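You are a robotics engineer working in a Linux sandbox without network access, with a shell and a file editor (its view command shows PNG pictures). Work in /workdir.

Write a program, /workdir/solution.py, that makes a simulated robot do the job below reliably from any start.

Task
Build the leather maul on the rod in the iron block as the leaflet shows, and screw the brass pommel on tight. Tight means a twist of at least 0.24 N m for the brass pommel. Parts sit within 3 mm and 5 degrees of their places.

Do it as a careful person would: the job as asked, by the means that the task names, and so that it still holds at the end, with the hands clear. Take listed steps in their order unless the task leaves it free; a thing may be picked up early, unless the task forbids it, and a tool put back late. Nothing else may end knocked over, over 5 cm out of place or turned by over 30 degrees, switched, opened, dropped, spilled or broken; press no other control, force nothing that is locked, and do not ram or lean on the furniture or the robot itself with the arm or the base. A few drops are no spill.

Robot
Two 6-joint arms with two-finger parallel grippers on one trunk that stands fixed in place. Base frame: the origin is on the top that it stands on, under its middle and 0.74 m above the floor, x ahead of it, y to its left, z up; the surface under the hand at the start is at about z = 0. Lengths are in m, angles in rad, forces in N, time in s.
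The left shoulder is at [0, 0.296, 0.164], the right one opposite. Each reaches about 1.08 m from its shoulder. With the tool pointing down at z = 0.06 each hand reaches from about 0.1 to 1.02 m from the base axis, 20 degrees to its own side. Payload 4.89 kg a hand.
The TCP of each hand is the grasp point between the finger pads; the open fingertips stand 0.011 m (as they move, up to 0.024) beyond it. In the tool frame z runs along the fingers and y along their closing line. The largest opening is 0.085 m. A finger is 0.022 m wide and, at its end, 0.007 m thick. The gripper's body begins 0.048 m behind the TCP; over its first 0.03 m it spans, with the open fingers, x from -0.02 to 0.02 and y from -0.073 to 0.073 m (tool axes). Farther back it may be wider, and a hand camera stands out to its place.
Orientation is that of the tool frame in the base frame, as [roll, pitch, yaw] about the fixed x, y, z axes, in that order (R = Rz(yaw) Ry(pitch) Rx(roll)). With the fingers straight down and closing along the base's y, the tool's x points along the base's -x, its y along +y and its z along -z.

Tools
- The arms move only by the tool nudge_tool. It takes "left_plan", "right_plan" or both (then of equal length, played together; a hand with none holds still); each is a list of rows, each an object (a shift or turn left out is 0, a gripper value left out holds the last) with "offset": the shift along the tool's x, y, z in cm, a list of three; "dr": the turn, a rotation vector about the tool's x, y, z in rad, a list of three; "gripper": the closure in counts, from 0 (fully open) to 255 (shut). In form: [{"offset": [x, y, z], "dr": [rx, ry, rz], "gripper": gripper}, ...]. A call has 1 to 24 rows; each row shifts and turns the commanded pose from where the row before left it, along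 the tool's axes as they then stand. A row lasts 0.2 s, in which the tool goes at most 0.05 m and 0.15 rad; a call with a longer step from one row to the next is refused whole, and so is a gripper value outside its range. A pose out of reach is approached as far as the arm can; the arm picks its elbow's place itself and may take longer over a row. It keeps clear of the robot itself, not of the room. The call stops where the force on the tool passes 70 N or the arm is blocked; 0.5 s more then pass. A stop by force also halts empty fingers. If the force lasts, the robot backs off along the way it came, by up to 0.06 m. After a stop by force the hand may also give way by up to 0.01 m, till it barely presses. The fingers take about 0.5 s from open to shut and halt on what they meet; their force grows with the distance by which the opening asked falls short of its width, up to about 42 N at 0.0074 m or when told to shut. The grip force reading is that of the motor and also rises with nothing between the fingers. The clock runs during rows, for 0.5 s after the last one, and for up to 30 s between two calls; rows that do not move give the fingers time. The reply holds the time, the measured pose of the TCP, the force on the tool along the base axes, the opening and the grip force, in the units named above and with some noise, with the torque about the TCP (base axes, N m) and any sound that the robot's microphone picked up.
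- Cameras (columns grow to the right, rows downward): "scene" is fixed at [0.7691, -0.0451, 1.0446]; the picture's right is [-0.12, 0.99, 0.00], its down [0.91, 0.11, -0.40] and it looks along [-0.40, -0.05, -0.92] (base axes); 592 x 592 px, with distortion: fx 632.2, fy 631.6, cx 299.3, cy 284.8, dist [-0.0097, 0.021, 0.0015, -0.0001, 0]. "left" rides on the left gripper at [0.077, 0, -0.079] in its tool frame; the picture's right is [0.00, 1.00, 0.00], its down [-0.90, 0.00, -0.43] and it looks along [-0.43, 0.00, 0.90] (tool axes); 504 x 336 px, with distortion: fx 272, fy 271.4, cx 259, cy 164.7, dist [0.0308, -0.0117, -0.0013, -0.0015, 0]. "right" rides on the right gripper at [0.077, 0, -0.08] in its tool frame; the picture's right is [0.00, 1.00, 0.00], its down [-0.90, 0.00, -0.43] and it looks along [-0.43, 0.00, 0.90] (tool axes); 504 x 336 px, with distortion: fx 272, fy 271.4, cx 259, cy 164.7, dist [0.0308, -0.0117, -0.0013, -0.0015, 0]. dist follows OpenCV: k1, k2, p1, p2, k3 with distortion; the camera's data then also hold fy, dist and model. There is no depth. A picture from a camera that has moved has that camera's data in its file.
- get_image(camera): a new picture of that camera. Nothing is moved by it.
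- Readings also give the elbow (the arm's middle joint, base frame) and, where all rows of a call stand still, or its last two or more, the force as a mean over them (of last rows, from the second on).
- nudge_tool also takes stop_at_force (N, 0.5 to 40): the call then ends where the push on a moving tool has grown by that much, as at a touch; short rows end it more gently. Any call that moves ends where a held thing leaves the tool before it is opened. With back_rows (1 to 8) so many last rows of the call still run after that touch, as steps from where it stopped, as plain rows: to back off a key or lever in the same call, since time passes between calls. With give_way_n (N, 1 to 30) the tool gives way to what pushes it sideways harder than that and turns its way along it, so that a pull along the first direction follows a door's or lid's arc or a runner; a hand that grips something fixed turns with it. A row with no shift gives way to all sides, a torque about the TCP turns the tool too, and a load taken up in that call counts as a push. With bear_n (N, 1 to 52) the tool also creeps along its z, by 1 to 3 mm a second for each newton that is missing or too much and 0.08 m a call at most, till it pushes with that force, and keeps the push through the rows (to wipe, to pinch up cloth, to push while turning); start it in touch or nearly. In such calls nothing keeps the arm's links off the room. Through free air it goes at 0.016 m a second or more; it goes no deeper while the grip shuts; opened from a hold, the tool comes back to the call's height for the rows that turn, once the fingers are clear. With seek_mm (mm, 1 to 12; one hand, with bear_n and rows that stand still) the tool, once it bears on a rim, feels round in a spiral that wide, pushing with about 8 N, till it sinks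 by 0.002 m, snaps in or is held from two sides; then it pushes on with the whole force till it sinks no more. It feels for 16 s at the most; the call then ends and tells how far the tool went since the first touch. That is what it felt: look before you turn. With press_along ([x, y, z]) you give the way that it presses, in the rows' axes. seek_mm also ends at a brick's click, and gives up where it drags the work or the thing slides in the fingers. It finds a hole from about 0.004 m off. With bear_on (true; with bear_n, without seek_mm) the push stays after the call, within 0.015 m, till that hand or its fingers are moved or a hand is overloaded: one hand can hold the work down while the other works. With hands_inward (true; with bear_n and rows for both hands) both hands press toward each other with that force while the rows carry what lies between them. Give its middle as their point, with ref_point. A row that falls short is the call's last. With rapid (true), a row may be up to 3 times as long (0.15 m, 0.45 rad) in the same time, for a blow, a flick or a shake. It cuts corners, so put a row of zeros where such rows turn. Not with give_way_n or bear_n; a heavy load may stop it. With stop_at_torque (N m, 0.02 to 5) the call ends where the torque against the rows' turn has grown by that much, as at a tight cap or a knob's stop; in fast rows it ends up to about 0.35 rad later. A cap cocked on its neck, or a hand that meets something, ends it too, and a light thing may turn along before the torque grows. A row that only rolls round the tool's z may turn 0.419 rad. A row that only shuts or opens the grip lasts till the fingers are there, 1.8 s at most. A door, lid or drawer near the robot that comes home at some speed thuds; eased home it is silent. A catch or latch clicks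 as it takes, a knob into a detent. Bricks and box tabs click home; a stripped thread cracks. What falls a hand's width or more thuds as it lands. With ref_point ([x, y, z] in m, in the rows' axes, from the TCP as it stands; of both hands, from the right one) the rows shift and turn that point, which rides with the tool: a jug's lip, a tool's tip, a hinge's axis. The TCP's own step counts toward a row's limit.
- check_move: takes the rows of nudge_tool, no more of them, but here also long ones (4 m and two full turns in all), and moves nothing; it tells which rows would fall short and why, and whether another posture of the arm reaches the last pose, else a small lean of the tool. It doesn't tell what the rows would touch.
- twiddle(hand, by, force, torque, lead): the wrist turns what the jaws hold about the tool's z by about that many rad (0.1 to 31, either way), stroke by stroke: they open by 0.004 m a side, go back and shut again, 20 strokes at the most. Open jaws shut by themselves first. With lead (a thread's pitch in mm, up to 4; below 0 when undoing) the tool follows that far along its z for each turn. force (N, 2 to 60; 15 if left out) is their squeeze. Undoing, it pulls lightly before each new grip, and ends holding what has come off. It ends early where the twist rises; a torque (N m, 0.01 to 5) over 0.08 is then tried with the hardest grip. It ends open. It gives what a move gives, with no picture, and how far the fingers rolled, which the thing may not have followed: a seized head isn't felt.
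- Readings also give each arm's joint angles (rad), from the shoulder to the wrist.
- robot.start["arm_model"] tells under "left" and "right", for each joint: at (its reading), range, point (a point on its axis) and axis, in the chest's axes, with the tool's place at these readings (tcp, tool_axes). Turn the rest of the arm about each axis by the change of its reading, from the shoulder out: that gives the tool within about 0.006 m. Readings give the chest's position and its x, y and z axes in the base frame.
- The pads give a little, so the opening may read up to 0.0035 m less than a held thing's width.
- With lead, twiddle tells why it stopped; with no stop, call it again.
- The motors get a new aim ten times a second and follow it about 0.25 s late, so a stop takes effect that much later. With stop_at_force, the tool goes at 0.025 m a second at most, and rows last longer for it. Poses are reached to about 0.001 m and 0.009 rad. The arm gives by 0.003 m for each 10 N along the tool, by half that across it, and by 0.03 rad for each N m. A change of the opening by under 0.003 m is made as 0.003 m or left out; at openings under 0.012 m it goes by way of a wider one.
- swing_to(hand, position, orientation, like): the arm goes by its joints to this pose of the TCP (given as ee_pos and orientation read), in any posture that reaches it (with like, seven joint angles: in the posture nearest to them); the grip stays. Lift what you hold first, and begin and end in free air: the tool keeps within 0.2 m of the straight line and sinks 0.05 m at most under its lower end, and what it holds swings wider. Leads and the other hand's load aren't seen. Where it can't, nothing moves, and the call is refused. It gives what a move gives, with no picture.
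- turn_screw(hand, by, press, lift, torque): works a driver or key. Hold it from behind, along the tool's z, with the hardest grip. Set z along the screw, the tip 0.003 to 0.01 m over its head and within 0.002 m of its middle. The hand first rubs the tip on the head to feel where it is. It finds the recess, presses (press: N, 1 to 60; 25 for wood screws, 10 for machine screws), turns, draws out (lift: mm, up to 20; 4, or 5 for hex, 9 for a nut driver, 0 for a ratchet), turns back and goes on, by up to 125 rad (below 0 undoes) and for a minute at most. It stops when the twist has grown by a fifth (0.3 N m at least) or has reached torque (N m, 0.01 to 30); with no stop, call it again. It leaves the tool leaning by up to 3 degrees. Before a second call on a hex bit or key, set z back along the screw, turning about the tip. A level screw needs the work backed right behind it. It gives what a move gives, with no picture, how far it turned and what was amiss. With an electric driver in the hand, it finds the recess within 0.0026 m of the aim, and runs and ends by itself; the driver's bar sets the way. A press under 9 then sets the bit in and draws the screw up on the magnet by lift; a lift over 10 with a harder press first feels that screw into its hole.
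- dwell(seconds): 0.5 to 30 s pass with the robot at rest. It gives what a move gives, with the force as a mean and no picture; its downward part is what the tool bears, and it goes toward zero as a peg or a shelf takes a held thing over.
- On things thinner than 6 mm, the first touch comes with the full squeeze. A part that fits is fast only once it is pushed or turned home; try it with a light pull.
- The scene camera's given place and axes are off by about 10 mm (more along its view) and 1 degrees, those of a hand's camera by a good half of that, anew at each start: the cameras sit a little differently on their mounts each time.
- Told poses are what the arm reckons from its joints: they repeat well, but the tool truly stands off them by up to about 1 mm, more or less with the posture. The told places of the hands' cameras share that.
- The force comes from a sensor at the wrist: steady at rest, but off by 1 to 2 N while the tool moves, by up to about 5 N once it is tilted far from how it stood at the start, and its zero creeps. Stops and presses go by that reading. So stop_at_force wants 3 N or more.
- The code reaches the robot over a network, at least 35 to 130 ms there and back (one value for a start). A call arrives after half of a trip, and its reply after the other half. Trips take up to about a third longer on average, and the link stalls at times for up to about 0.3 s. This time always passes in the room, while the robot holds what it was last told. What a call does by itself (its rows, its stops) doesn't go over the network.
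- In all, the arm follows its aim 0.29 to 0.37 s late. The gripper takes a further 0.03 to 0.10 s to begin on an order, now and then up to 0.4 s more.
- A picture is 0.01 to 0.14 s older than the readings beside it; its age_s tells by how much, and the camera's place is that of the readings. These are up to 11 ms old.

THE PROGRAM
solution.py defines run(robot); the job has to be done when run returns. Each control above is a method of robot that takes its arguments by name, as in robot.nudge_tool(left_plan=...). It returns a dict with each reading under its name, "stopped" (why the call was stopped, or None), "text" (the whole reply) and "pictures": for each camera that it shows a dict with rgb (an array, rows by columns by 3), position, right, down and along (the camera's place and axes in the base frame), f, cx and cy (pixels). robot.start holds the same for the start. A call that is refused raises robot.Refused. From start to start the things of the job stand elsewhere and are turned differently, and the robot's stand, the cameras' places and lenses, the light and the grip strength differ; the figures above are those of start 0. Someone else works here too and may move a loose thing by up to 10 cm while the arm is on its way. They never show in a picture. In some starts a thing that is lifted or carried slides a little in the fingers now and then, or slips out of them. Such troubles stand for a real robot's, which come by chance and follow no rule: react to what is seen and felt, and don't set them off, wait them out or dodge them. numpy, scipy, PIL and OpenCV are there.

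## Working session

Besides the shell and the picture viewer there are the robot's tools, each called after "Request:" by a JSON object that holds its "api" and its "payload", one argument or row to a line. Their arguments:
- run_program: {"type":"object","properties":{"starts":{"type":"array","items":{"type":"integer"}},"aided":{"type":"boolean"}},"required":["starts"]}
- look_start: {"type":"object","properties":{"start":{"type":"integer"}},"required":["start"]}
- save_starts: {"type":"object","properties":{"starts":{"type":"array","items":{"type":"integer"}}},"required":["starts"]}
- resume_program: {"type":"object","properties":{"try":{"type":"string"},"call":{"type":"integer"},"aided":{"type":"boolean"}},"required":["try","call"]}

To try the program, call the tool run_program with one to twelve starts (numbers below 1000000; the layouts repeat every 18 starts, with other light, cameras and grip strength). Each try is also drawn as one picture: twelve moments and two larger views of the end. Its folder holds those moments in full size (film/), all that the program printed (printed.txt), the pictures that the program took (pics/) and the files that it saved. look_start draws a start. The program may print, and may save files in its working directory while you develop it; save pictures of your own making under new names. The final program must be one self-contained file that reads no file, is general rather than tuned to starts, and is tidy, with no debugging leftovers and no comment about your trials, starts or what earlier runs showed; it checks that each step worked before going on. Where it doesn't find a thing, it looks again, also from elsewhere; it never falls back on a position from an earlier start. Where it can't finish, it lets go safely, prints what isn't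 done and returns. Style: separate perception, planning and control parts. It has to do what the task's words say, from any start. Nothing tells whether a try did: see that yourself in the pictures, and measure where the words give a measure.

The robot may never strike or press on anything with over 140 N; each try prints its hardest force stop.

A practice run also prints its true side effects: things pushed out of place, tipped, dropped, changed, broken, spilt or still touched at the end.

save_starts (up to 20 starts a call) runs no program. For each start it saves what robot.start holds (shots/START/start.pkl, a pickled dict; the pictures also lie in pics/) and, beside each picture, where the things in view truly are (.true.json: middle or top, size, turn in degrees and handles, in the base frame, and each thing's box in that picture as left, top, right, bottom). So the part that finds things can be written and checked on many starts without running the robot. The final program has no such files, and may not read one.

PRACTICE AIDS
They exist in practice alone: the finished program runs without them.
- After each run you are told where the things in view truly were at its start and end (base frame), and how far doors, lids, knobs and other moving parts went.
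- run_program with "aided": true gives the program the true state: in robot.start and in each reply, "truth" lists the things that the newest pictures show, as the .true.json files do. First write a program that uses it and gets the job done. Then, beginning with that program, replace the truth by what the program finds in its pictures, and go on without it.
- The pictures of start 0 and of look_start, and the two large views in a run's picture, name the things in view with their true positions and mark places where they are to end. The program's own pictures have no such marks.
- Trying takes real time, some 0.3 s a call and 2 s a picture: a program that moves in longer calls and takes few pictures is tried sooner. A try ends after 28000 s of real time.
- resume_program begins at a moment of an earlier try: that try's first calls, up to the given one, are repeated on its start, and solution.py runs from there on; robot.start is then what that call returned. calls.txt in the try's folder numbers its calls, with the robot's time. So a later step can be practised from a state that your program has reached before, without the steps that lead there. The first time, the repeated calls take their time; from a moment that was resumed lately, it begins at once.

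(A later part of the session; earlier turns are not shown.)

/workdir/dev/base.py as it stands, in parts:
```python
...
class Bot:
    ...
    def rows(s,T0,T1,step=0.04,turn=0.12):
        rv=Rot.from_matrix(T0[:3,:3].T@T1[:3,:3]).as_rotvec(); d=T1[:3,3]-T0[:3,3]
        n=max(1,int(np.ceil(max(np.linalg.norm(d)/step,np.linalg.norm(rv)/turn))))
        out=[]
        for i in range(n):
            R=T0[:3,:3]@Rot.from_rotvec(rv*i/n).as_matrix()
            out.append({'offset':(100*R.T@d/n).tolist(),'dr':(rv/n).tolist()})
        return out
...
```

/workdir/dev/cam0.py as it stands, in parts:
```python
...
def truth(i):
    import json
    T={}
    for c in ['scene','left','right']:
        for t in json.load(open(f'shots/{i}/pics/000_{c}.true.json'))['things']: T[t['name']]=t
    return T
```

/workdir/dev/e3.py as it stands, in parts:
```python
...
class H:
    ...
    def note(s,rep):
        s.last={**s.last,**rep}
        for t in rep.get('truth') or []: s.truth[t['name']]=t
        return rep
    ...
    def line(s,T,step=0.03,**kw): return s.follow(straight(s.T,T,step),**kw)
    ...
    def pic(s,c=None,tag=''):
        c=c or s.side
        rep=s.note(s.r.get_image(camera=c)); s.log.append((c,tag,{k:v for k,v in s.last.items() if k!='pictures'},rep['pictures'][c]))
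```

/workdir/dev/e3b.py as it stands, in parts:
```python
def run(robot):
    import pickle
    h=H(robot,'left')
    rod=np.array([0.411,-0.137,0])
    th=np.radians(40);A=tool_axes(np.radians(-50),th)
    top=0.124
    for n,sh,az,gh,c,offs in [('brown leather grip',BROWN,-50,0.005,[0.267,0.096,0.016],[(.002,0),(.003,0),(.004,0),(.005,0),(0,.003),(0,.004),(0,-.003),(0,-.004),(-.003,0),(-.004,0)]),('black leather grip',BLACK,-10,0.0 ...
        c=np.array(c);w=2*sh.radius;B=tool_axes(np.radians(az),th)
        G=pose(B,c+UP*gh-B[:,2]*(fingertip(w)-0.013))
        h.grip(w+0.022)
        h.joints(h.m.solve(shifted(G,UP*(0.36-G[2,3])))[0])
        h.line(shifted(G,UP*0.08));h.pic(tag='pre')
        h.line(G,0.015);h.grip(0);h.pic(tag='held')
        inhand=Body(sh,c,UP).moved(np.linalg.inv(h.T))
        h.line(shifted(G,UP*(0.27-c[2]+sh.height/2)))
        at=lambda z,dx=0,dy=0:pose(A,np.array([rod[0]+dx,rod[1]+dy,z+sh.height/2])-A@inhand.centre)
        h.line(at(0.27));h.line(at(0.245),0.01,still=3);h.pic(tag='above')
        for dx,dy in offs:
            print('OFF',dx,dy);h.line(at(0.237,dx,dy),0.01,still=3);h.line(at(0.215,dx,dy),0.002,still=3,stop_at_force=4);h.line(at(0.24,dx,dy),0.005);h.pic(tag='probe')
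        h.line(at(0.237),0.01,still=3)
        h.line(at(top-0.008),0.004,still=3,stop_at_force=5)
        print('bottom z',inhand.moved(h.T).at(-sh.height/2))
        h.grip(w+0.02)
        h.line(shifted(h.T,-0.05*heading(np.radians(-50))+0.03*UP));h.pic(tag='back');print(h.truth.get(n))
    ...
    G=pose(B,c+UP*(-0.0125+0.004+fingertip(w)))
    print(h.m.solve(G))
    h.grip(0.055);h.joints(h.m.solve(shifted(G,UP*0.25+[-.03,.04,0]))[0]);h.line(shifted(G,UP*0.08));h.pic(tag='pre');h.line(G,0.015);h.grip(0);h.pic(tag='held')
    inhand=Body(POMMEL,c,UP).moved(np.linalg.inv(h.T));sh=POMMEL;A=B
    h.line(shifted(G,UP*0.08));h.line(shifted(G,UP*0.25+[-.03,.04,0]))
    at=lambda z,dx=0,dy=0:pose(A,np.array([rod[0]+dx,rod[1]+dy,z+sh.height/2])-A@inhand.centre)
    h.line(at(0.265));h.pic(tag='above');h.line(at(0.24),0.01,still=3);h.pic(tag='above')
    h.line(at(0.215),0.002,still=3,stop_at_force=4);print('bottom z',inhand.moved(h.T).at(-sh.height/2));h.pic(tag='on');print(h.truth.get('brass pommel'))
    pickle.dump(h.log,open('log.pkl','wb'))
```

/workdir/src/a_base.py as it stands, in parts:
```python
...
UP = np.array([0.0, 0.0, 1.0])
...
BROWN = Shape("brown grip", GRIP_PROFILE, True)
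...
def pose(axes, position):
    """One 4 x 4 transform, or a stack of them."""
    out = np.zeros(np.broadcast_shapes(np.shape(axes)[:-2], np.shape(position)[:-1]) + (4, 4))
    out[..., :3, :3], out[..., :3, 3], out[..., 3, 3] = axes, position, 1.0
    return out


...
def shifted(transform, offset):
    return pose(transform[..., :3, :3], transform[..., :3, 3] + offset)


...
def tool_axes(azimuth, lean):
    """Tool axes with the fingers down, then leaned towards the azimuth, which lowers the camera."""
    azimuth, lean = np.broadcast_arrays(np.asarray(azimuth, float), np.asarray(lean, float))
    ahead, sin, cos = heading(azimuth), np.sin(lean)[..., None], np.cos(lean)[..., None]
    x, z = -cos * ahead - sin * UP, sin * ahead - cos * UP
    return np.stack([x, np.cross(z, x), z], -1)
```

```bash
cd /workdir; D=$(ls -d runs/* | tail -1); cat $D/printed.txt | cut -c1-170; tail -2 $D/calls.txt
```

```text
grip 0.052 0.0518 0.1 [0.6, 0.7, 1.1] None []
 t 148.9 p [0.2629 0.1006 0.3595] err [ 0.1 -0.4 -0.5] [-1. -2.  0.] F [0.9, 0.3, 1.4] M [0.05, 0.13, -0.1] w 0.0518  {}
 t 151.2 p [0.262  0.101  0.1547] err [-0.8 -0.  45.9] [-0.  0. -0.] F [1.1, -0.2, 1.3] M [0.12, 0.14, -0.08] w 0.0518  {}
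 t 152.1 p [0.2619 0.1011 0.1548] err [ -0.9   0.1 126. ] [-0.  0. -0.] F [0.8, 0.2, 1.6] M [0.09, 0.13, -0.07] w 0.0518  {}
grip 0 0.0 22.2 [0.9, 0.0, 1.4] None []
 t 154.9 p [0.2625 0.1014 0.2982] err [-0.3  0.4 -0.6] [1. 0. 0.] F [0.4, 0.2, 1.0] M [0.04, 0.05, -0.07] w 0.0  {}
 t 157.8 p [ 0.4062 -0.1328  0.426 ] err [ 0.3 -0.9  1.3] [3. 1. 1.] F [0.7, 0.6, 0.6] M [-0.03, 0.07, -0.13] w 0.0  {}
 t 159.6 p [ 0.4057 -0.1314  0.3994] err [-0.2  0.5 -0.3] [-7. -2. -0.] F [0.6, 0.2, 1.2] M [0.05, 0.09, -0.07] w 0.0  {}
OFF 0.002 0
 t 161.2 p [ 0.4081 -0.1318  0.392 ] err [0.2 0.1 0.3] [2. 1. 0.] F [0.2, 0.2, 1.2] M [0.03, 0.06, -0.06] w 0.0  {}
 t 164.8 p [ 0.408  -0.1317  0.3702] err [0.1 0.2 0.5] [2. 1. 0.] F [1.0, 0.2, 1.4] M [0.09, 0.13, -0.12] w 0.0  {}
 t 166.5 p [ 0.4083 -0.1318  0.3945] err [ 0.4  0.1 -0.2] [2. 1. 0.] F [1.0, 0.4, 0.9] M [0.0, 0.12, -0.14] w 0.0  {}
OFF 0.003 0
 t 168.0 p [ 0.4085 -0.1325  0.3911] err [-0.4 -0.6 -0.6] [-7. -2. -0.] F [0.5, 0.3, 1.3] M [0.06, 0.07, -0.08] w 0.0  {}
 t 171.4 p [ 0.409  -0.1315  0.3695] err [ 0.1  0.4 -0.2] [1. 0. 0.] F [0.5, 0.1, 1.3] M [0.08, 0.08, -0.09] w 0.0  {}
 t 173.3 p [ 0.4092 -0.1314  0.3948] err [0.3 0.5 0.1] [1. 0. 0.] F [0.6, 0.4, 0.7] M [0.0, 0.08, -0.11] w 0.0  {}
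OFF 0.004 0
 t 174.8 p [ 0.4095 -0.1321  0.3916] err [-0.4 -0.2 -0.1] [1. 0. 0.] F [0.8, 0.3, 1.0] M [0.04, 0.1, -0.11] w 0.0  {}
 t 178.3 p [ 0.4094 -0.1321  0.3696] err [-0.5 -0.2 -0.1] [1. 0. 0.] F [0.7, 0.5, 1.0] M [0.0, 0.09, -0.09] w 0.0  {}
 t 180.2 p [ 0.4091 -0.1316  0.3947] err [-0.8  0.3  0. ] [1. 0. 0.] F [0.7, 0.2, 0.8] M [0.02, 0.1, -0.09] w 0.0  {}
OFF 0.005 0
 t 181.7 p [ 0.4115 -0.1316  0.3913] err [ 0.6  0.3 -0.4] [1. 0. 0.] F [0.6, 0.0, 1.0] M [0.04, 0.08, -0.1] w 0.0  {}
 t 185.2 p [ 0.4102 -0.1321  0.3705] err [-0.7 -0.2  0.8] [-7. -2. -1.] F [0.6, 0.2, 1.0] M [0.04, 0.08, -0.08] w 0.0  {}
 t 186.8 p [ 0.4104 -0.132   0.3941] err [-0.5 -0.1 -0.6] [ 1.  2. -0.] F [0.9, 0.0, 0.9] M [0.05, 0.11, -0.09] w 0.0  {}
OFF 0 0.003
 t 188.3 p [ 0.4069 -0.1293  0.392 ] err [ 1.  -0.4  0.3] [ 1.  2. -0.] F [1.0, 0.3, 1.5] M [0.09, 0.14, -0.13] w 0.0  {}
 t 192.0 p [ 0.406  -0.1287  0.3689] err [ 0.1  0.2 -0.8] [ 1.  2. -0.] F [0.6, -0.1, 1.4] M [0.11, 0.09, -0.06] w 0.0  {}
 t 193.8 p [ 0.4057 -0.1282  0.3953] err [-0.2  0.7  0.6] [ 1.  2. -0.] F [0.8, 0.4, 0.8] M [0.01, 0.08, -0.12] w 0.0  {}
OFF 0 0.004
 t 195.4 p [ 0.4056 -0.128   0.3916] err [-0.3 -0.1 -0.1] [ -4. -10.  -1.] F [0.6, 0.3, 0.8] M [0.02, 0.06, -0.1] w 0.0  {}
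 t 198.8 p [ 0.4055 -0.1282  0.3699] err [-0.4 -0.3  0.2] [2. 1. 0.] F [0.9, 0.4, 1.6] M [0.05, 0.16, -0.11] w 0.0  {}
 t 200.5 p [ 0.4065 -0.1279  0.3944] err [ 0.6  0.  -0.3] [2. 1. 0.] F [0.4, 0.4, 0.8] M [0.01, 0.04, -0.12] w 0.0  {}
OFF 0 -0.003
 t 202.0 p [ 0.4056 -0.1343  0.3914] err [-0.3  0.6 -0.3] [2. 1. 0.] F [1.0, 0.9, 1.4] M [-0.02, 0.15, -0.16] w 0.0  {}
 t 205.5 p [ 0.4058 -0.135   0.3705] err [-0.1 -0.1  0.8] [2. 1. 0.] F [1.0, 0.4, 1.7] M [0.07, 0.18, -0.12] w 0.0  {}
 t 207.1 p [ 0.4058 -0.1348  0.3942] err [-0.1  0.1 -0.5] [-7. -3.  0.] F [0.9, 0.2, 0.8] M [0.02, 0.1, -0.16] w 0.0  {}
OFF 0 -0.004
 t 208.7 p [ 0.4062 -0.136   0.3924] err [ 0.3 -0.1  0.7] [1. 0. 0.] F [0.8, 0.1, 1.0] M [0.06, 0.1, -0.08] w 0.0  {}
 t 212.3 p [ 0.4061 -0.1359  0.37  ] err [0.2 0.  0.3] [1. 0. 0.] F [0.7, 0.3, 1.8] M [0.09, 0.15, -0.12] w 0.0  {}
 t 214.0 p [ 0.4061 -0.1362  0.3949] err [ 0.2 -0.3  0.2] [1. 0. 0.] F [0.6, 0.2, 0.8] M [0.04, 0.08, -0.09] w 0.0  {}
OFF -0.003 0
 t 215.5 p [ 0.4028 -0.1314  0.3913] err [-0.1  0.5 -0.4] [1. 0. 0.] F [0.9, 0.0, 1.0] M [0.08, 0.11, -0.1] w 0.0  {}
 t 219.0 p [ 0.4027 -0.1322  0.3701] err [-0.2 -0.3  0.4] [1. 0. 0.] F [0.6, 0.0, 1.5] M [0.1, 0.09, -0.08] w 0.0  {}
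 t 220.8 p [ 0.4028 -0.1312  0.395 ] err [-0.1  0.7  0.3] [-7. -2. -0.] F [1.0, -0.2, 0.9] M [0.06, 0.13, -0.12] w 0.0  {}
OFF -0.004 0
 t 222.3 p [ 0.4016 -0.132   0.392 ] err [-0.3 -0.1  0.3] [2. 1. 0.] F [0.5, 0.3, 0.8] M [0.02, 0.05, -0.08] w 0.0  {}
 t 226.0 p [ 0.4016 -0.1318  0.3696] err [-0.3  0.1 -0.1] [2. 1. 0.] F [0.9, 0.0, 1.2] M [0.09, 0.14, -0.12] w 0.0  {}
 t 227.8 p [ 0.4018 -0.1319  0.3939] err [-0.1  0.  -0.8] [2. 1. 0.] F [1.0, 0.3, 1.0] M [0.04, 0.13, -0.15] w 0.0  {}
 t 229.3 p [ 0.406  -0.1316  0.392 ] err [0.1 0.3 0.3] [-7. -2. -9.] F [0.4, 0.3, 0.7] M [-0.01, 0.08, -0.09] w 0.0  {}
 t 238.1 p [ 0.4061 -0.1322  0.2704] err [ 0.2 -0.3 -0.3] [3. 2. 0.] F [0.5, -0.1, 1.1] M [0.08, 0.08, -0.07] w 0.0  {}
bottom z [ 0.4109 -0.1368  0.1157]
grip 0.05 0.0506 0.1 [0.5, -0.2, 0.9] None []
 t 240.4 p [ 0.3737 -0.0942  0.3004] err [-0.3 -0.3  0. ] [-2. -1. -1.] F [0.8, -0.2, 0.6] M [0.06, 0.08, -0.06] w 0.0506  {}
{'name': 'brown leather grip', 'centre': [0.267, 0.096, 0.016], 'size': [0.032, 0.03, 0.032], 'yaw': 61.0, 'tilt': 0, 'foot_top_z': [0.0, 0.032]}
 t 241.5 p [ 0.3734 -0.0938  0.3604] err [-0.3  0.4  0.4] [1. 0. 1.] F [0.7, 0.4, 0.8] M [0.03, 0.08, -0.13] w 0.0506  {}
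grip 0.052 0.0506 0.1 [0.4, 0.4, 0.9] None []
 t 246.8 p [ 0.6253 -0.1272  0.3598] err [ 0.8 -0.3 -0.2] [1. 5. 0.] F [2.4, -1.0, 2.2] M [0.14, 0.4, 0.01] w 0.0531  {}
 t 249.3 p [ 0.6248 -0.1275  0.1086] err [ 0.3 -0.6 -0.2] [-2. -7.  1.] F [2.3, -0.9, 2.7] M [0.14, 0.46, 0.02] w 0.0531  {}
 t 251.4 p [ 0.6247 -0.1267  0.0292] err [0.2 0.2 0.4] [2. 7. 1.] F [1.8, -0.5, 2.5] M [0.08, 0.37, -0.01] w 0.0531  {}
grip 0 0.0 22.2 [1.7, -0.3, 2.3] None []
 t 255.2 p [ 0.624  -0.1268  0.2991] err [-0.5  0.1  0.3] [-1.  1. -1.] F [2.2, -0.7, 2.4] M [0.12, 0.42, -0.01] w 0.0  {}
 t 257.5 p [ 0.4062 -0.1311  0.2979] err [-0.7  0.7 -1.3] [ 1. -8. -3.] F [1.1, 0.5, 1.0] M [0.01, 0.13, -0.16] w 0.0  {}
 t 259.3 p [ 0.4068 -0.1325  0.2735] err [-0.1 -0.7 -0.7] [-3.  3. -4.] F [0.9, 0.3, 1.0] M [0.01, 0.12, -0.12] w 0.0  {}
 t 260.9 p [ 0.407  -0.1308  0.2661] err [ 0.1  1.  -0.1] [-3.  3.  4.] F [0.5, 0.7, 1.9] M [0.05, 0.11, -0.09] w 0.0  {}
 t 262.5 p [ 0.4074 -0.1313  0.2561] err [ 0.5  0.4 67.3] [-2.  3.  4.] F [0.5, 0.4, 1.9] M [0.05, 0.08, -0.07] w 0.0 stopped in row 5 (left hand): the force on the tool 
bottom z [ 0.4115 -0.1367  0.2269]
grip 0.05 0.0499 0.1 [1.3, 0.0, 0.8] None []
 t 264.8 p [ 0.375  -0.0932  0.2858] err [ 0.7 -0.2 -0. ] [-1. -1.  0.] F [0.5, 0.4, 0.9] M [0.04, 0.07, -0.11] w 0.0499  {}
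{'name': 'black leather grip', 'centre': [0.702, -0.189, 0.016], 'size': [0.032, 0.03, 0.032], 'yaw': -26.0, 'tilt': 0, 'foot_top_z': [0.0, 0.032]}
 t 266.1 p [ 0.3752 -0.0932  0.3604] err [0.2 0.  0.4] [ 2.  2. -0.] F [0.8, 0.2, 0.7] M [0.0, 0.08, -0.13] w 0.0499  {}
grip 0.052 0.0531 0.1 [0.9, 0.3, 0.9] None []
 t 273.1 p [ 0.2804 -0.1225  0.3604] err [0.3 0.  0.4] [ 2. -1. -1.] F [-1.0, 1.3, -1.7] M [-0.3, -0.11, 0.08] w 0.0531  {}
 t 275.6 p [ 0.2802 -0.1223  0.1175] err [ 0.1  0.2 -0.3] [ 2. -1. -1.] F [-1.2, 1.2, -1.2] M [-0.26, -0.14, 0.12] w 0.0531  {}
 t 277.5 p [ 0.2803 -0.1224  0.038 ] err [0.2 0.1 0.2] [ 2. -1. -1.] F [-1.5, 1.1, -1.2] M [-0.25, -0.16, 0.11] w 0.0531  {}
grip 0 0.032 30.8 [-1.6, 1.6, -1.0] None []
 t 281.6 p [ 0.2811 -0.1221  0.2992] err [1.  0.4 0.4] [ 2. -1. -1.] F [-1.2, 1.3, -2.6] M [-0.36, -0.11, 0.09] w 0.032  {}
 t 283.9 p [ 0.4071 -0.1324  0.2995] err [ 0.7 -0.1  0.2] [-3.  6. -0.] F [0.8, 0.1, 0.7] M [0.03, 0.08, -0.11] w 0.032  {}
 t 285.8 p [ 0.4059 -0.1328  0.2736] err [-0.5 -0.5 -0.7] [ 1. -1. -1.] F [0.5, 0.4, 0.9] M [0.01, 0.05, -0.09] w 0.032  {}
 t 287.3 p [ 0.4069 -0.1321  0.2662] err [ 0.5  0.2 -0.1] [ 1. -1. -1.] F [0.8, 0.2, 0.7] M [0.04, 0.1, -0.09] w 0.032  {}
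 t 291.6 p [ 0.4066 -0.1322  0.2097] err [0.2 0.1 0.4] [ 1. -1. -1.] F [-0.3, 0.3, 1.2] M [0.04, 0.12, -0.08] w 0.032  {}
bottom z [ 0.4113 -0.1369  0.1804]
grip 0.05 0.0499 0.1 [0.8, -0.1, 1.0] None []
 t 293.7 p [ 0.375  -0.094   0.2396] err [ 0.5 -0.1 -0.1] [-1. -1.  0.] F [0.9, -0.3, 0.9] M [0.08, 0.08, -0.09] w 0.0499  {}
{'name': 'green leather grip', 'centre': [0.411, -0.137, 0.14], 'size': [0.032, 0.03, 0.032], 'yaw': 163.0, 'tilt': 0, 'foot_top_z': [0.124, 0.156]}
 t 295.4 p [ 0.3753 -0.0939  0.3594] err [ 0.3  0.1 -0.6] [ 2.  2. -0.] F [0.9, -0.2, 0.5] M [0.06, 0.07, -0.08] w 0.0499  {}
(array([ 0.7027,  1.0723,  0.727 ,  1.7992,  1.5708, -0.1699]), np.True_)
grip 0.055 0.0547 0.0 [1.1, -0.4, 0.7] None []
 t 305.0 p [ 0.5956 -0.1947  0.2866] err [-0.4  0.3  0.3] [ 5. -3.  3.] F [0.3, -0.1, -0.1] M [0.02, 0.05, 0.01] w 0.0547  {}
 t 306.8 p [ 0.6257 -0.2354  0.1163] err [-0.3 -0.4 -0. ] [-3.  7.  3.] F [0.4, 0.3, -0.2] M [-0.06, 0.06, -0.01] w 0.0547  {}
 t 308.8 p [ 0.6265 -0.2349  0.036 ] err [ 0.5  0.1 -0.3] [-1. -3. -5.] F [0.3, -0.1, 0.4] M [0.0, 0.04, 0.0] w 0.0547  {}
grip 0 0.0339 30.7 [0.7, 0.2, -0.2] None []
 t 311.4 p [ 0.626  -0.235   0.1159] err [ 0.   0.  -0.4] [ 5. -0.  3.] F [0.4, -0.3, -2.2] M [0.04, 0.07, -0.01] w 0.0339  {}
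 t 313.3 p [ 0.5958 -0.1947  0.2871] err [-0.2  0.3  0.8] [ 1. -4. -5.] F [0.5, 0.2, -1.7] M [-0.03, 0.07, -0.02] w 0.0339  {}
 t 315.3 p [ 0.411  -0.1377  0.2911] err [-0.1 -0.6 -0.6] [-3.  2.  3.] F [0.5, -0.2, -1.6] M [0.03, 0.07, -0.01] w 0.0339  {}
 t 317.2 p [ 0.4108 -0.1375  0.2668] err [-0.3 -0.4  0.1] [-3.  2.  3.] F [0.5, 0.2, -1.5] M [-0.03, 0.08, 0.02] w 0.0339  {}
 t 319.7 p [ 0.4105 -0.1381  0.2532] err [-0.6 -1.  11.5] [-0. -5. -5.] F [0.5, 0.1, -2.7] M [-0.13, 0.13, -0.01] w 0.0339 stopped in row 9 (left hand): the force on the 
bottom z [ 0.4105 -0.1379  0.2265]
{'name': 'brass pommel', 'centre': [0.411, -0.137, 0.238], 'size': [0.034, 0.034, 0.025], 'yaw': 159.0, 'tilt': 0, 'foot_top_z': [0.226, 0.251]}
209 319.7 s nudge_tool
210 319.7 s get_image
```

```bash
cd /workdir; python3 - <<'EOF'
s=open('dev/e3b.py').read()
s=s.replace("('brown leather grip',BROWN,-50,","('brown leather grip',BROWN,-100,")
s=s.replace("    top=0.124\n","""    top=0.124
    def check(Ts):
        cur=h.T;rows=[]
        for T in Ts:
            D=np.linalg.inv(cur)@T;rows.append({'offset':(D[:3,3]*100).tolist(),'dr':Rotation.from_matrix(D[:3,:3]).as_rotvec().tolist()});cur=T
        rep=robot.check_move(left_plan=rows);print('CHECK',{k:v for k,v in rep.items() if k not in('truth',)})
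    B=tool_axes(np.radians(-50),th)
    check([pose(B,[0.262,0.1,0.36]),pose(B,[0.262,0.1,0.2]),pose(B,[0.262,0.1,0.1]),pose(B,[0.262,0.1,0.03])])
    check([pose(B,[0.362,0.1,0.36]),pose(B,[0.362,0.1,0.03])])
    check([pose(B,[0.762,-0.5,0.36])])
""")
s=s.replace("        h.line(shifted(G,UP*0.08));h.pic(tag='pre')\n        h.line(G,0.015)","""        h.line(shifted(G,UP*0.08));h.pic(tag='pre');h.pic('scene')
        if n in h.truth and np.linalg.norm(h.truth[n]['centre']-c)>.003:
            print('MOVED',h.truth[n]);G=shifted(G,h.truth[n]['centre']-c);c=np.array(h.truth[n]['centre']);h.line(shifted(G,UP*0.08))
        h.line(G,0.015)""")
s=s.replace("    pickle.dump(","""    for i in range(3):
        rep=h.note(robot.twiddle(hand='left',by=20,force=15,torque=0.3,lead=1.5));print(rep['text']);h.pic(tag='tw');print(h.truth.get('brass pommel'))
    pickle.dump(""")
open('dev/e3b.py','w').write(s)
EOF
cat src/a_base.py src/c_plan.py dev/e3.py dev/e3b.py > solution.py
```

```text
(no output)
```

Request:
{"api": "resume_program", "payload": {
  "try": "004_start10",
  "call": 101,
  "aided": true
}}

```text
start 10: the program ran to its end; ended at 429 s after 122 calls; force stops 0; side effects: none; picture: runs/006_start10/film.png
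truly, at the start (base frame, m): maul head middle [0.482, -0.296, 0.044], turned -111.0 degrees; brass collar middle [0.358, 0.011, 0.016], turned -94.0 degrees; brown leather grip middle [0.267, 0.096, 0.016], turned 61.0 degrees; black leather grip middle [0.631, -0.128, 0.016], turned -26.0 degrees; green leather grip middle [0.279, -0.129, 0.025], turned 62.0 degrees; brass pommel middle [0.625, -0.235, 0.022], turned 159.0 degrees; maul leaflet middle [0.186, -0.265, 0.133], turned 125.0 degrees; maul rod middle [0.411, -0.137, 0.125], turned 131.0 degrees; iron block middle [0.411, -0.137, 0.023], turned 131.0 degrees; maul board middle [0.418, -0.131, 0.005], turned 131.0 degrees
truly, at the end (base frame, m): maul head middle [0.411, -0.137, 0.075], turned -77.0 degrees; brass collar middle [0.411, -0.137, 0.117], turned -64.0 degrees; brown leather grip middle [0.329, 0.166, 0.016], turned 63.0 degrees; black leather grip middle [0.411, -0.137, 0.14], turned -58.0 degrees; green leather grip middle [0.411, -0.137, 0.172], turned 131.0 degrees; brass pommel middle [0.411, -0.137, 0.232], turned 158.0 degrees; maul rod middle [0.411, -0.137, 0.125], turned 131.0 degrees; iron block middle [0.411, -0.137, 0.023], turned 131.0 degrees; maul board middle [0.418, -0.131, 0.005], turned 131.0 degrees; maul leaflet middle [0.186, -0.265, 0.133], turned 125.0 degrees
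0.03]
right_opening: 0.0851
right_grasp_force: 0.1
right_joint angles: [0.038, -0.499, 0.0, 0.998, 0.499, 1.573, -0.005]
right_elbow: [-0.143, -0.4209, 0.5368]
chest position: [0.0001, -0.0001, 0.1639]
chest axes: [[1.0, 0.0, 0.0], [0.0, 1.0, 0.0], [0.0, 0.0, 1.0]]
fingers rolled: 18.326
strokes: 7
{'name': 'brass pommel', 'centre': [0.411, -0.137, 0.234], 'size': [0.034, 0.034, 0.025], 'yaw': -172.0, 'tilt': 0, 'foot_top_z': [0.222, 0.247]}
t: 416.0
left_ee_pos: [0.4101, -0.1366, 0.2489]
left_orientation: [-3.131, 0.012, 2.079]
left_wrist_force: [0.4, 0.2, 0.0]
left_mean force: [0.46, 0.09, -0.08]
left_torque: [-0.01, 0.07, -0.02]
left_opening: 0.0515
left_grasp_force: 0.1
left_joint angles: [0.799, 0.374, 0.0, 1.375, 1.759, 1.559, -0.264]
left_elbow: [0.1631, 0.304, 0.5599]
right_ee_pos: [0.1395, -0.2832, 0.6392]
right_orientation: [-3.14, 0.0, -3.098]
right_wrist_force: [0.4, -0.1, -0.5]
right_mean force: [0.48, -0.01, -0.52]
right_torque: [0.04, 0.05, -0.02]
right_opening: 0.0851
right_grasp_force: 0.1
right_joint angles: [0.038, -0.499, 0.0, 0.998, 0.499, 1.573, -0.005]
right_elbow: [-0.143, -0.4209, 0.5368]
chest position: [0.0001, -0.0001, 0.1639]
chest axes: [[1.0, 0.0, 0.0], [0.0, 1.0, 0.0], [0.0, 0.0, 1.0]]
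fingers rolled: 6.789
strokes: 5
stopped: the twist at the wrist rose to the torque asked for
{'name': 'brass pommel', 'centre': [0.411, -0.137, 0.232], 'size': [0.034, 0.034, 0.025], 'yaw': 164.0, 'tilt': 0, 'foot_top_z': [0.22, 0.245]}
t: 428.5
left_ee_pos: [0.4098, -0.1366, 0.2491]
left_orientation: [-3.135, 0.014, 1.89]
left_wrist_force: [0.0, 0.1, -0.4]
left_mean force: [0.06, 0.2, -0.32]
left_torque: [0.0, -0.02, -0.03]
left_opening: 0.0499
left_grasp_force: 0.1
left_joint angles: [0.799, 0.374, 0.0, 1.377, 1.759, 1.559, -0.452]
left_elbow: [0.1631, 0.304, 0.5599]
right_ee_pos: [0.1395, -0.2832, 0.6392]
right_orientation: [-3.14, 0.0, -3.098]
right_wrist_force: [0.4, 0.1, -0.6]
right_mean force: [0.39, 0.04, -0.55]
right_torque: [0.02, 0.06, -0.03]
right_opening: 0.0851
right_grasp_force: 0.1
right_joint angles: [0.038, -0.499, 0.0, 0.998, 0.499, 1.573, -0.005]
right_elbow: [-0.143, -0.4209, 0.5368]
chest position: [0.0001, -0.0001, 0.1639]
chest axes: [[1.0, 0.0, 0.0], [0.0, 1.0, 0.0], [0.0, 0.0, 1.0]]
fingers rolled: 0.017
strokes: 2
stopped: the twist at the wrist rose to the torque asked for
{'name': 'brass pommel', 'centre': [0.411, -0.137, 0.232], 'size': [0.034, 0.034, 0.025], 'yaw': 158.0, 'tilt': 0, 'foot_top_z': [0.22, 0.245]}
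```

```bash
cd /workdir; D=$(ls -d runs/* | tail -1); grep CHECK $D/printed.txt | cut -c1-900;  grep -A2 -E '^OFF' $D/printed.txt | grep -v -- '^--' | awk 'NR%3!=2' | cut -c1-130; grep -E 'MOVED|bottom|^grip 0 ' $D/printed.txt; grep -A200 "bottom z" $D/printed.txt | tail -75 | grep -vE '^right_|^chest|elbow|joint' | cut -c1-300
```

```text
CHECK {'stopped': None, 'text': "left hand would fall short: row 3, 4 (row 3: the arm would meet the robot's body; short by 0.054 m and 0.0 rad; another posture of the arm reaches the last pose)", 'left hand would fall short': "row 3, 4 (row 3: the arm would meet the robot's body; short by 0.054 m and 0.0 rad; another posture of the arm reaches the last pose)", 'pictures': {}}
CHECK {'stopped': None, 'text': 'every row is in reach', 'every row is in reach': '', 'pictures': {}}
CHECK {'stopped': None, 'text': 'left hand would fall short: row 1 (row 1: joint 3 at its end (1 is at the shoulder); short by 0.162 m and 0.0 rad; no clear posture reaches the last pose from here)', 'left hand would fall short': 'row 1 (row 1: joint 3 at its end (1 is at the shoulder); short by 0.162 m and 0.0 rad; no clear posture reaches the last pose from here)', 'pictures': {}}
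OFF 0.002 0
 t 170.5 p [ 0.4094 -0.1325  0.256 ] err [ 0.6 -0.2 12.2] [-2.  4. -6.] F [0.9, 0.4, 1.7] M [0.01, 0.08, -0.1] w 0.0 stopped in ro
OFF 0.003 0
 t 175.4 p [ 0.41   -0.1327  0.2562] err [ 0.2 -0.4 12.4] [-1.  5. -6.] F [0.4, 0.2, 1.6] M [0.03, 0.05, -0.06] w 0.0 stopped in r
OFF 0.004 0
 t 180.3 p [ 0.4109 -0.1323  0.2563] err [ 0.1  0.  12.5] [-1. -2.  0.] F [0.3, 0.4, 2.0] M [0.03, 0.07, -0.07] w 0.0 stopped in r
OFF 0.005 0
 t 185.3 p [ 0.4115 -0.1323  0.2563] err [-0.3  0.  12.5] [-4.  8.  0.] F [0.7, 0.1, 1.5] M [0.07, 0.08, -0.08] w 0.0 stopped in r
OFF 0 0.003
 t 190.3 p [ 0.4067 -0.1292  0.2563] err [-0.1  0.1 12.5] [ 7.  2. -8.] F [1.0, 0.1, 2.0] M [0.04, 0.12, -0.11] w 0.0 stopped in r
OFF 0 0.004
 t 195.2 p [ 0.4073 -0.128   0.2561] err [ 0.5  0.3 12.3] [-2. -1. -0.] F [0.7, 0.0, 2.0] M [0.05, 0.09, -0.06] w 0.0 stopped in r
OFF 0 -0.003
 t 200.1 p [ 0.4069 -0.1353  0.2559] err [ 0.1  0.  12.1] [ 1. -1.  2.] F [1.0, 0.2, 2.3] M [0.08, 0.16, -0.1] w 0.0 stopped in ro
OFF 0 -0.004
 t 204.9 p [ 0.4064 -0.1366  0.256 ] err [-0.4 -0.3 12.2] [ 1. -1.  2.] F [0.9, 0.3, 1.8] M [0.02, 0.14, -0.1] w 0.0 stopped in ro
OFF -0.003 0
 t 209.8 p [ 0.4032 -0.1322  0.2561] err [-0.6  0.1 12.3] [ 3. -3.  4.] F [0.4, 0.5, 2.0] M [0.03, 0.06, -0.08] w 0.0 stopped in r
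OFF -0.004 0
 t 214.7 p [ 0.4026 -0.1321  0.2563] err [-0.2  0.2 12.5] [ 2. -2.  2.] F [1.0, 0.2, 2.1] M [0.06, 0.14, -0.12] w 0.0 stopped in r
grip 0 0.0 21.3 [-1.5, 1.3, -1.3] None []
bottom z [ 0.4112 -0.1375  0.2273]
grip 0 0.032 31.1 [2.0, 0.1, 2.1] None []
bottom z [ 0.4112 -0.1375  0.1481]
grip 0 0.032 30.5 [-1.0, 1.3, -1.0] None []
bottom z [ 0.4114 -0.1376  0.2302]
grip 0 0.0339 30.8 [-0.7, 0.2, -0.3] None []
bottom z [ 0.4104 -0.1376  0.2267]
{'name': 'brass pommel', 'centre': [0.411, -0.137, 0.238], 'size': [0.034, 0.034, 0.025], 'yaw': 158.0, 'tilt': 0, 'foot_top_z': [0.226, 0.251]}
t: 369.4
left_ee_pos: [0.4106, -0.1362, 0.2494]
left_orientation: [3.138, 0.003, -0.353]
left_wrist_force: [-0.1, 0.1, -0.7]
left_mean force: [-0.17, 0.0, -0.56]
left_torque: [-0.03, 0.0, -0.01]
left_opening: 0.0515
left_grasp_force: 0.0
fingers rolled: 18.326
strokes: 7
{'name': 'brass pommel', 'centre': [0.411, -0.137, 0.234], 'size': [0.034, 0.034, 0.025], 'yaw': -172.0, 'tilt': 0, 'foot_top_z': [0.222, 0.247]}
t: 416.0
left_ee_pos: [0.4101, -0.1366, 0.2489]
left_orientation: [-3.131, 0.012, 2.079]
left_wrist_force: [0.4, 0.2, 0.0]
left_mean force: [0.46, 0.09, -0.08]
left_torque: [-0.01, 0.07, -0.02]
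left_opening: 0.0515
left_grasp_force: 0.1
fingers rolled: 6.789
strokes: 5
stopped: the twist at the wrist rose to the torque asked for
{'name': 'brass pommel', 'centre': [0.411, -0.137, 0.232], 'size': [0.034, 0.034, 0.025], 'yaw': 164.0, 'tilt': 0, 'foot_top_z': [0.22, 0.245]}
t: 428.5
left_ee_pos: [0.4098, -0.1366, 0.2491]
left_orientation: [-3.135, 0.014, 1.89]
left_wrist_force: [0.0, 0.1, -0.4]
left_mean force: [0.06, 0.2, -0.32]
left_torque: [0.0, -0.02, -0.03]
left_opening: 0.0499
left_grasp_force: 0.1
fingers rolled: 0.017
strokes: 2
stopped: the twist at the wrist rose to the torque asked for
{'name': 'brass pommel', 'centre': [0.411, -0.137, 0.232], 'size': [0.034, 0.034, 0.025], 'yaw': 158.0, 'tilt': 0, 'foot_top_z': [0.22, 0.245]}
```

```bash
cd /workdir; D=$(ls -d runs/* | tail -1); grep -B9 -A3 'bottom z \[ 0.4114' $D/printed.txt | cut -c1-200; python3 - <<'EOF'
import pickle,cv2,numpy as np
L=pickle.load(open('runs/006_start10/log.pkl','rb'))
print([(i,l[0][0],l[1]) for i,l in enumerate(L)])
idx=[i for i,l in enumerate(L) if l[0]=='left' and i>14][:15]
ims=[cv2.resize(cv2.cvtColor(L[i][3]['rgb'],cv2.COLOR_RGB2BGR),None,fx=1.25,fy=1.25,interpolation=cv2.INTER_CUBIC) for i in idx]
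while len(ims)%3: ims.append(ims[0]*0)
cv2.imwrite('tmp/a.png',np.vstack([np.hstack(ims[i:i+3]) for i in range(0,len(ims),3)]))
EOF
```

```text
 t 259.4 p [ 0.28   -0.122   0.3596] err [-0.1  0.5 -0.4] [-1.  3. -4.] F [-1.3, 1.8, -2.1] M [-0.38, -0.13, 0.1] w 0.0528  {}
 t 261.9 p [ 0.2803 -0.1227  0.1173] err [ 0.2 -0.2 -0.5] [-1.  3.  4.] F [-1.7, 1.2, -0.8] M [-0.2, -0.17, 0.15] w 0.0528  {}
 t 263.8 p [ 0.2809 -0.1227  0.0384] err [ 0.8 -0.2  0.6] [ 4. -4. -5.] F [-1.4, 1.2, -1.1] M [-0.25, -0.15, 0.13] w 0.0528  {}
grip 0 0.032 30.5 [-1.0, 1.3, -1.0] None []
 t 268.0 p [ 0.2808 -0.1218  0.2991] err [0.7 0.7 0.3] [-2.  1. -2.] F [-1.0, 1.4, -1.9] M [-0.34, -0.09, 0.06] w 0.032  {}
 t 270.4 p [ 0.4078 -0.1309  0.2985] err [ 0.4  0.4 -1.2] [1. 2. 4.] F [0.8, 0.2, 0.9] M [0.04, 0.12, -0.12] w 0.032  {}
 t 272.2 p [ 0.4069 -0.1312  0.2749] err [-0.5  0.1  0.2] [ 2.  3. -3.] F [0.5, 0.5, 0.5] M [-0.02, 0.04, -0.1] w 0.032  {}
 t 273.8 p [ 0.4081 -0.1311  0.2668] err [0.7 0.2 0.1] [ 2.  3. -3.] F [1.0, -0.1, 0.9] M [0.07, 0.13, -0.08] w 0.032  {}
 t 275.1 p [ 0.4078 -0.1315  0.2598] err [ 0.4 -0.2 50.1] [-7. -1.  6.] F [0.4, 0.0, 0.6] M [0.07, 0.06, -0.08] w 0.032 stopped in row 4 (left hand): the force on the tool changed by as much as was as
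bottom z [ 0.4114 -0.1376  0.2302]
grip 0.05 0.0499 0.1 [0.8, -0.1, 1.0] None []
 t 277.2 p [ 0.3754 -0.0931  0.2894] err [-0.3  0.1  0. ] [ 2. -1. -2.] F [0.7, -0.1, 1.0] M [0.1, 0.07, -0.1] w 0.0499  {}
{'name': 'green leather grip', 'centre': [0.411, -0.137, 0.172], 'size': [0.032, 0.03, 0.032], 'yaw': 130.0, 'tilt': 0, 'foot_top_z': [0.156, 0.188]}
[(0, 'l', 'pre'), (1, 's', ''), (2, 'l', 'held'), (3, 'l', 'above'), (4, 'l', 'probe'), (5, 'l', 'probe'), (6, 'l', 'probe'), (7, 'l', 'probe'), (8, 'l', 'probe'), (9, 'l', 'probe'), (10, 'l', 'probe'), (11, 'l', 'probe'), (12, 'l', 'probe'), (13, 'l', 'probe'), (14, 'l', 'back'), (15, 'l', 'pre'), (16, 's', ''), (17, 'l', 'held'), (18, 'l', 'above'), (19, 'l', 'back'), (20, 'l', 'pre'), (21, 's', ''), (22, 'l', 'held'), (23, 'l', 'above'), (24, 'l', 'back'), (25, 'l', 'pre'), (26, 'l', 'held'), (27, 'l', 'above'), (28, 'l', 'above'), (29, 'l', 'on'), (30, 'l', 'tw'), (31, 'l', 'tw'), (32, 'l', 'tw')]
```

View /workdir/tmp/a.png

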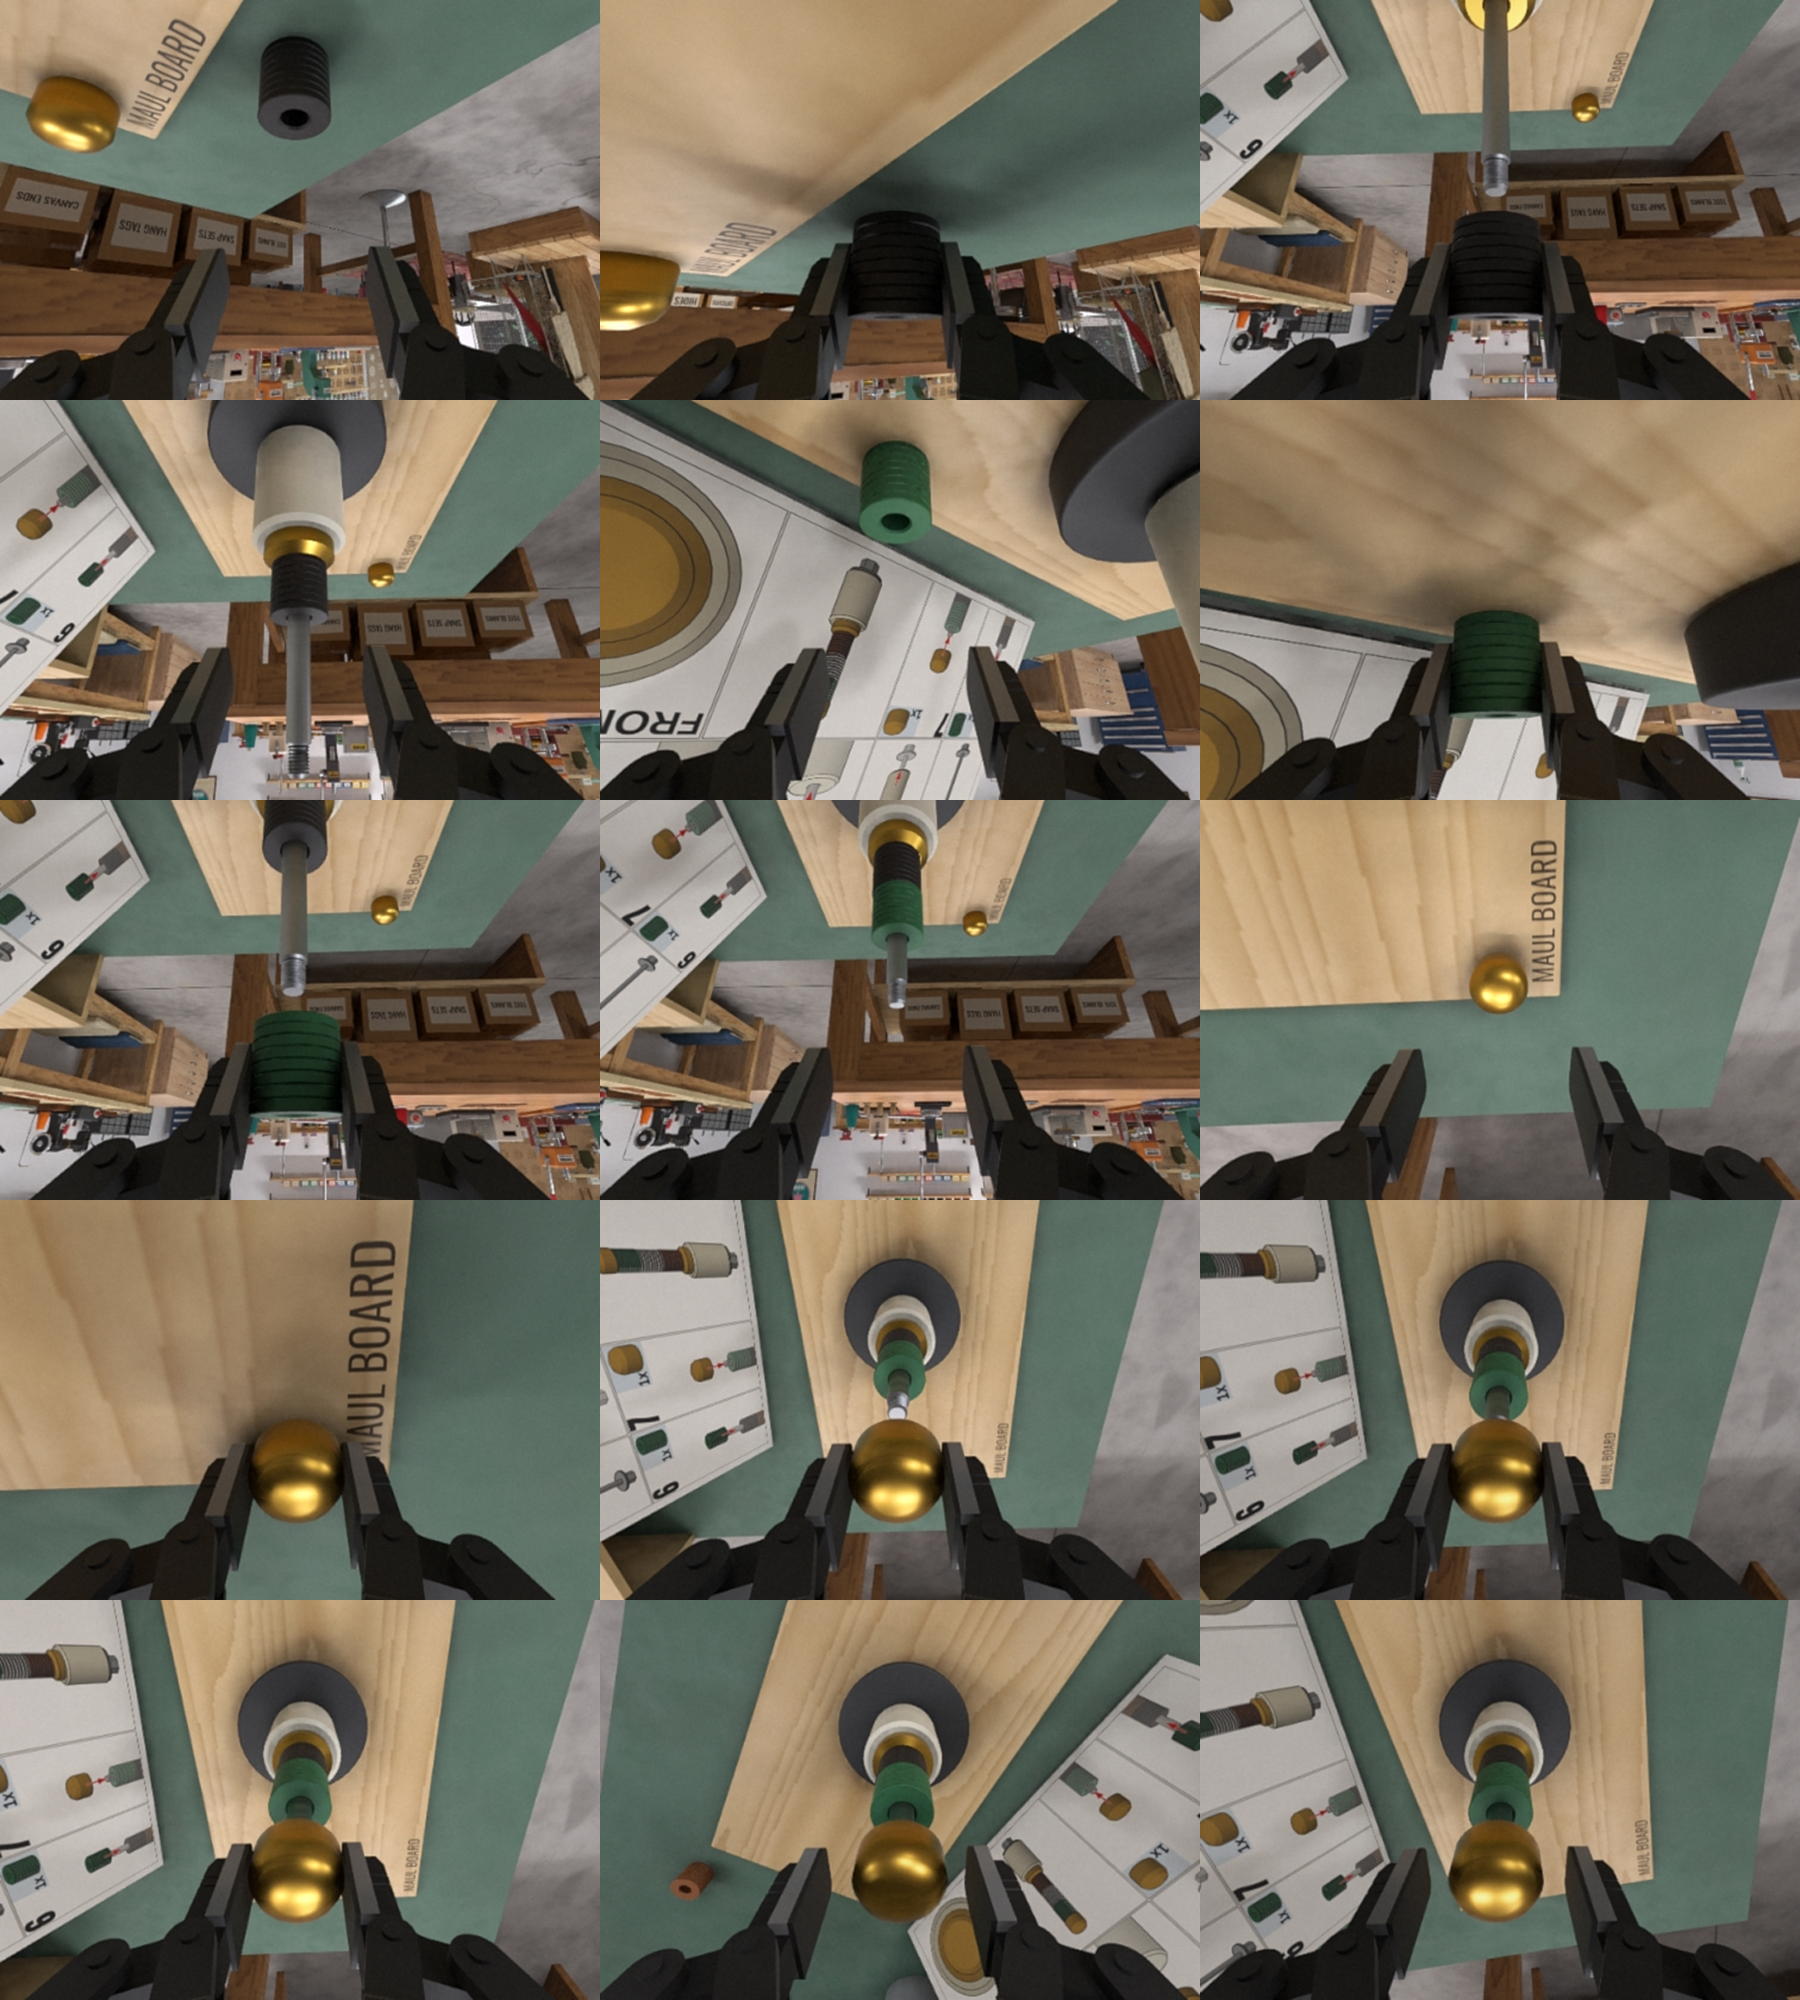

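```bash
cd /workdir; awk '$2>268 && $2<278' runs/006_start10/calls.txt; cat > dev/e3b.py <<'EOF'
def run(robot):
    import pickle
    h=H(robot,'left');T0=h.T;print(T0, h.last['left_opening'])
    z0=0.245
    at=lambda z,dx=0,dy=0:shifted(T0,np.array([dx,dy,z-z0]))
    import io,contextlib
    for r in [0,0.0012,0.0022,0.0032,0.0045]:
      for a in ([0] if r==0 else range(0,360,90)):
        dx,dy=r*np.cos(np.radians(a)),r*np.sin(np.radians(a))
        with contextlib.redirect_stdout(io.StringIO()):
            h.line(at(0.237,dx,dy),0.01,still=3);rep=h.line(at(0.21,dx,dy),0.002,still=3,stop_at_force=7)
        print(r,a,'off',np.round((h.T[:2,3]-T0[:2,3])*1000,1),'z',round(h.T[2,3]-T0[2,3]+z0,4),h.last['left_wrist_force'],bool(rep['stopped']),h.last['left_opening'],[l for l in rep['text'].split('\n') if not l.startswith(('left','right','chest','t:','stopped'))])
        with contextlib.redirect_stdout(io.StringIO()):
            h.line(at(0.24,dx,dy),0.005)
      h.pic();print(h.truth.get('green leather grip'),h.truth.get('maul rod'))
EOF
cat src/a_base.py src/c_plan.py dev/e3.py dev/e3b.py > solution.py
```

```text
193 270.4 s nudge_tool
194 272.2 s nudge_tool
195 272.3 s get_image
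196 273.8 s nudge_tool
197 275.1 s nudge_tool
198 276.2 s nudge_tool
199 277.2 s nudge_tool
200 277.3 s get_image
```

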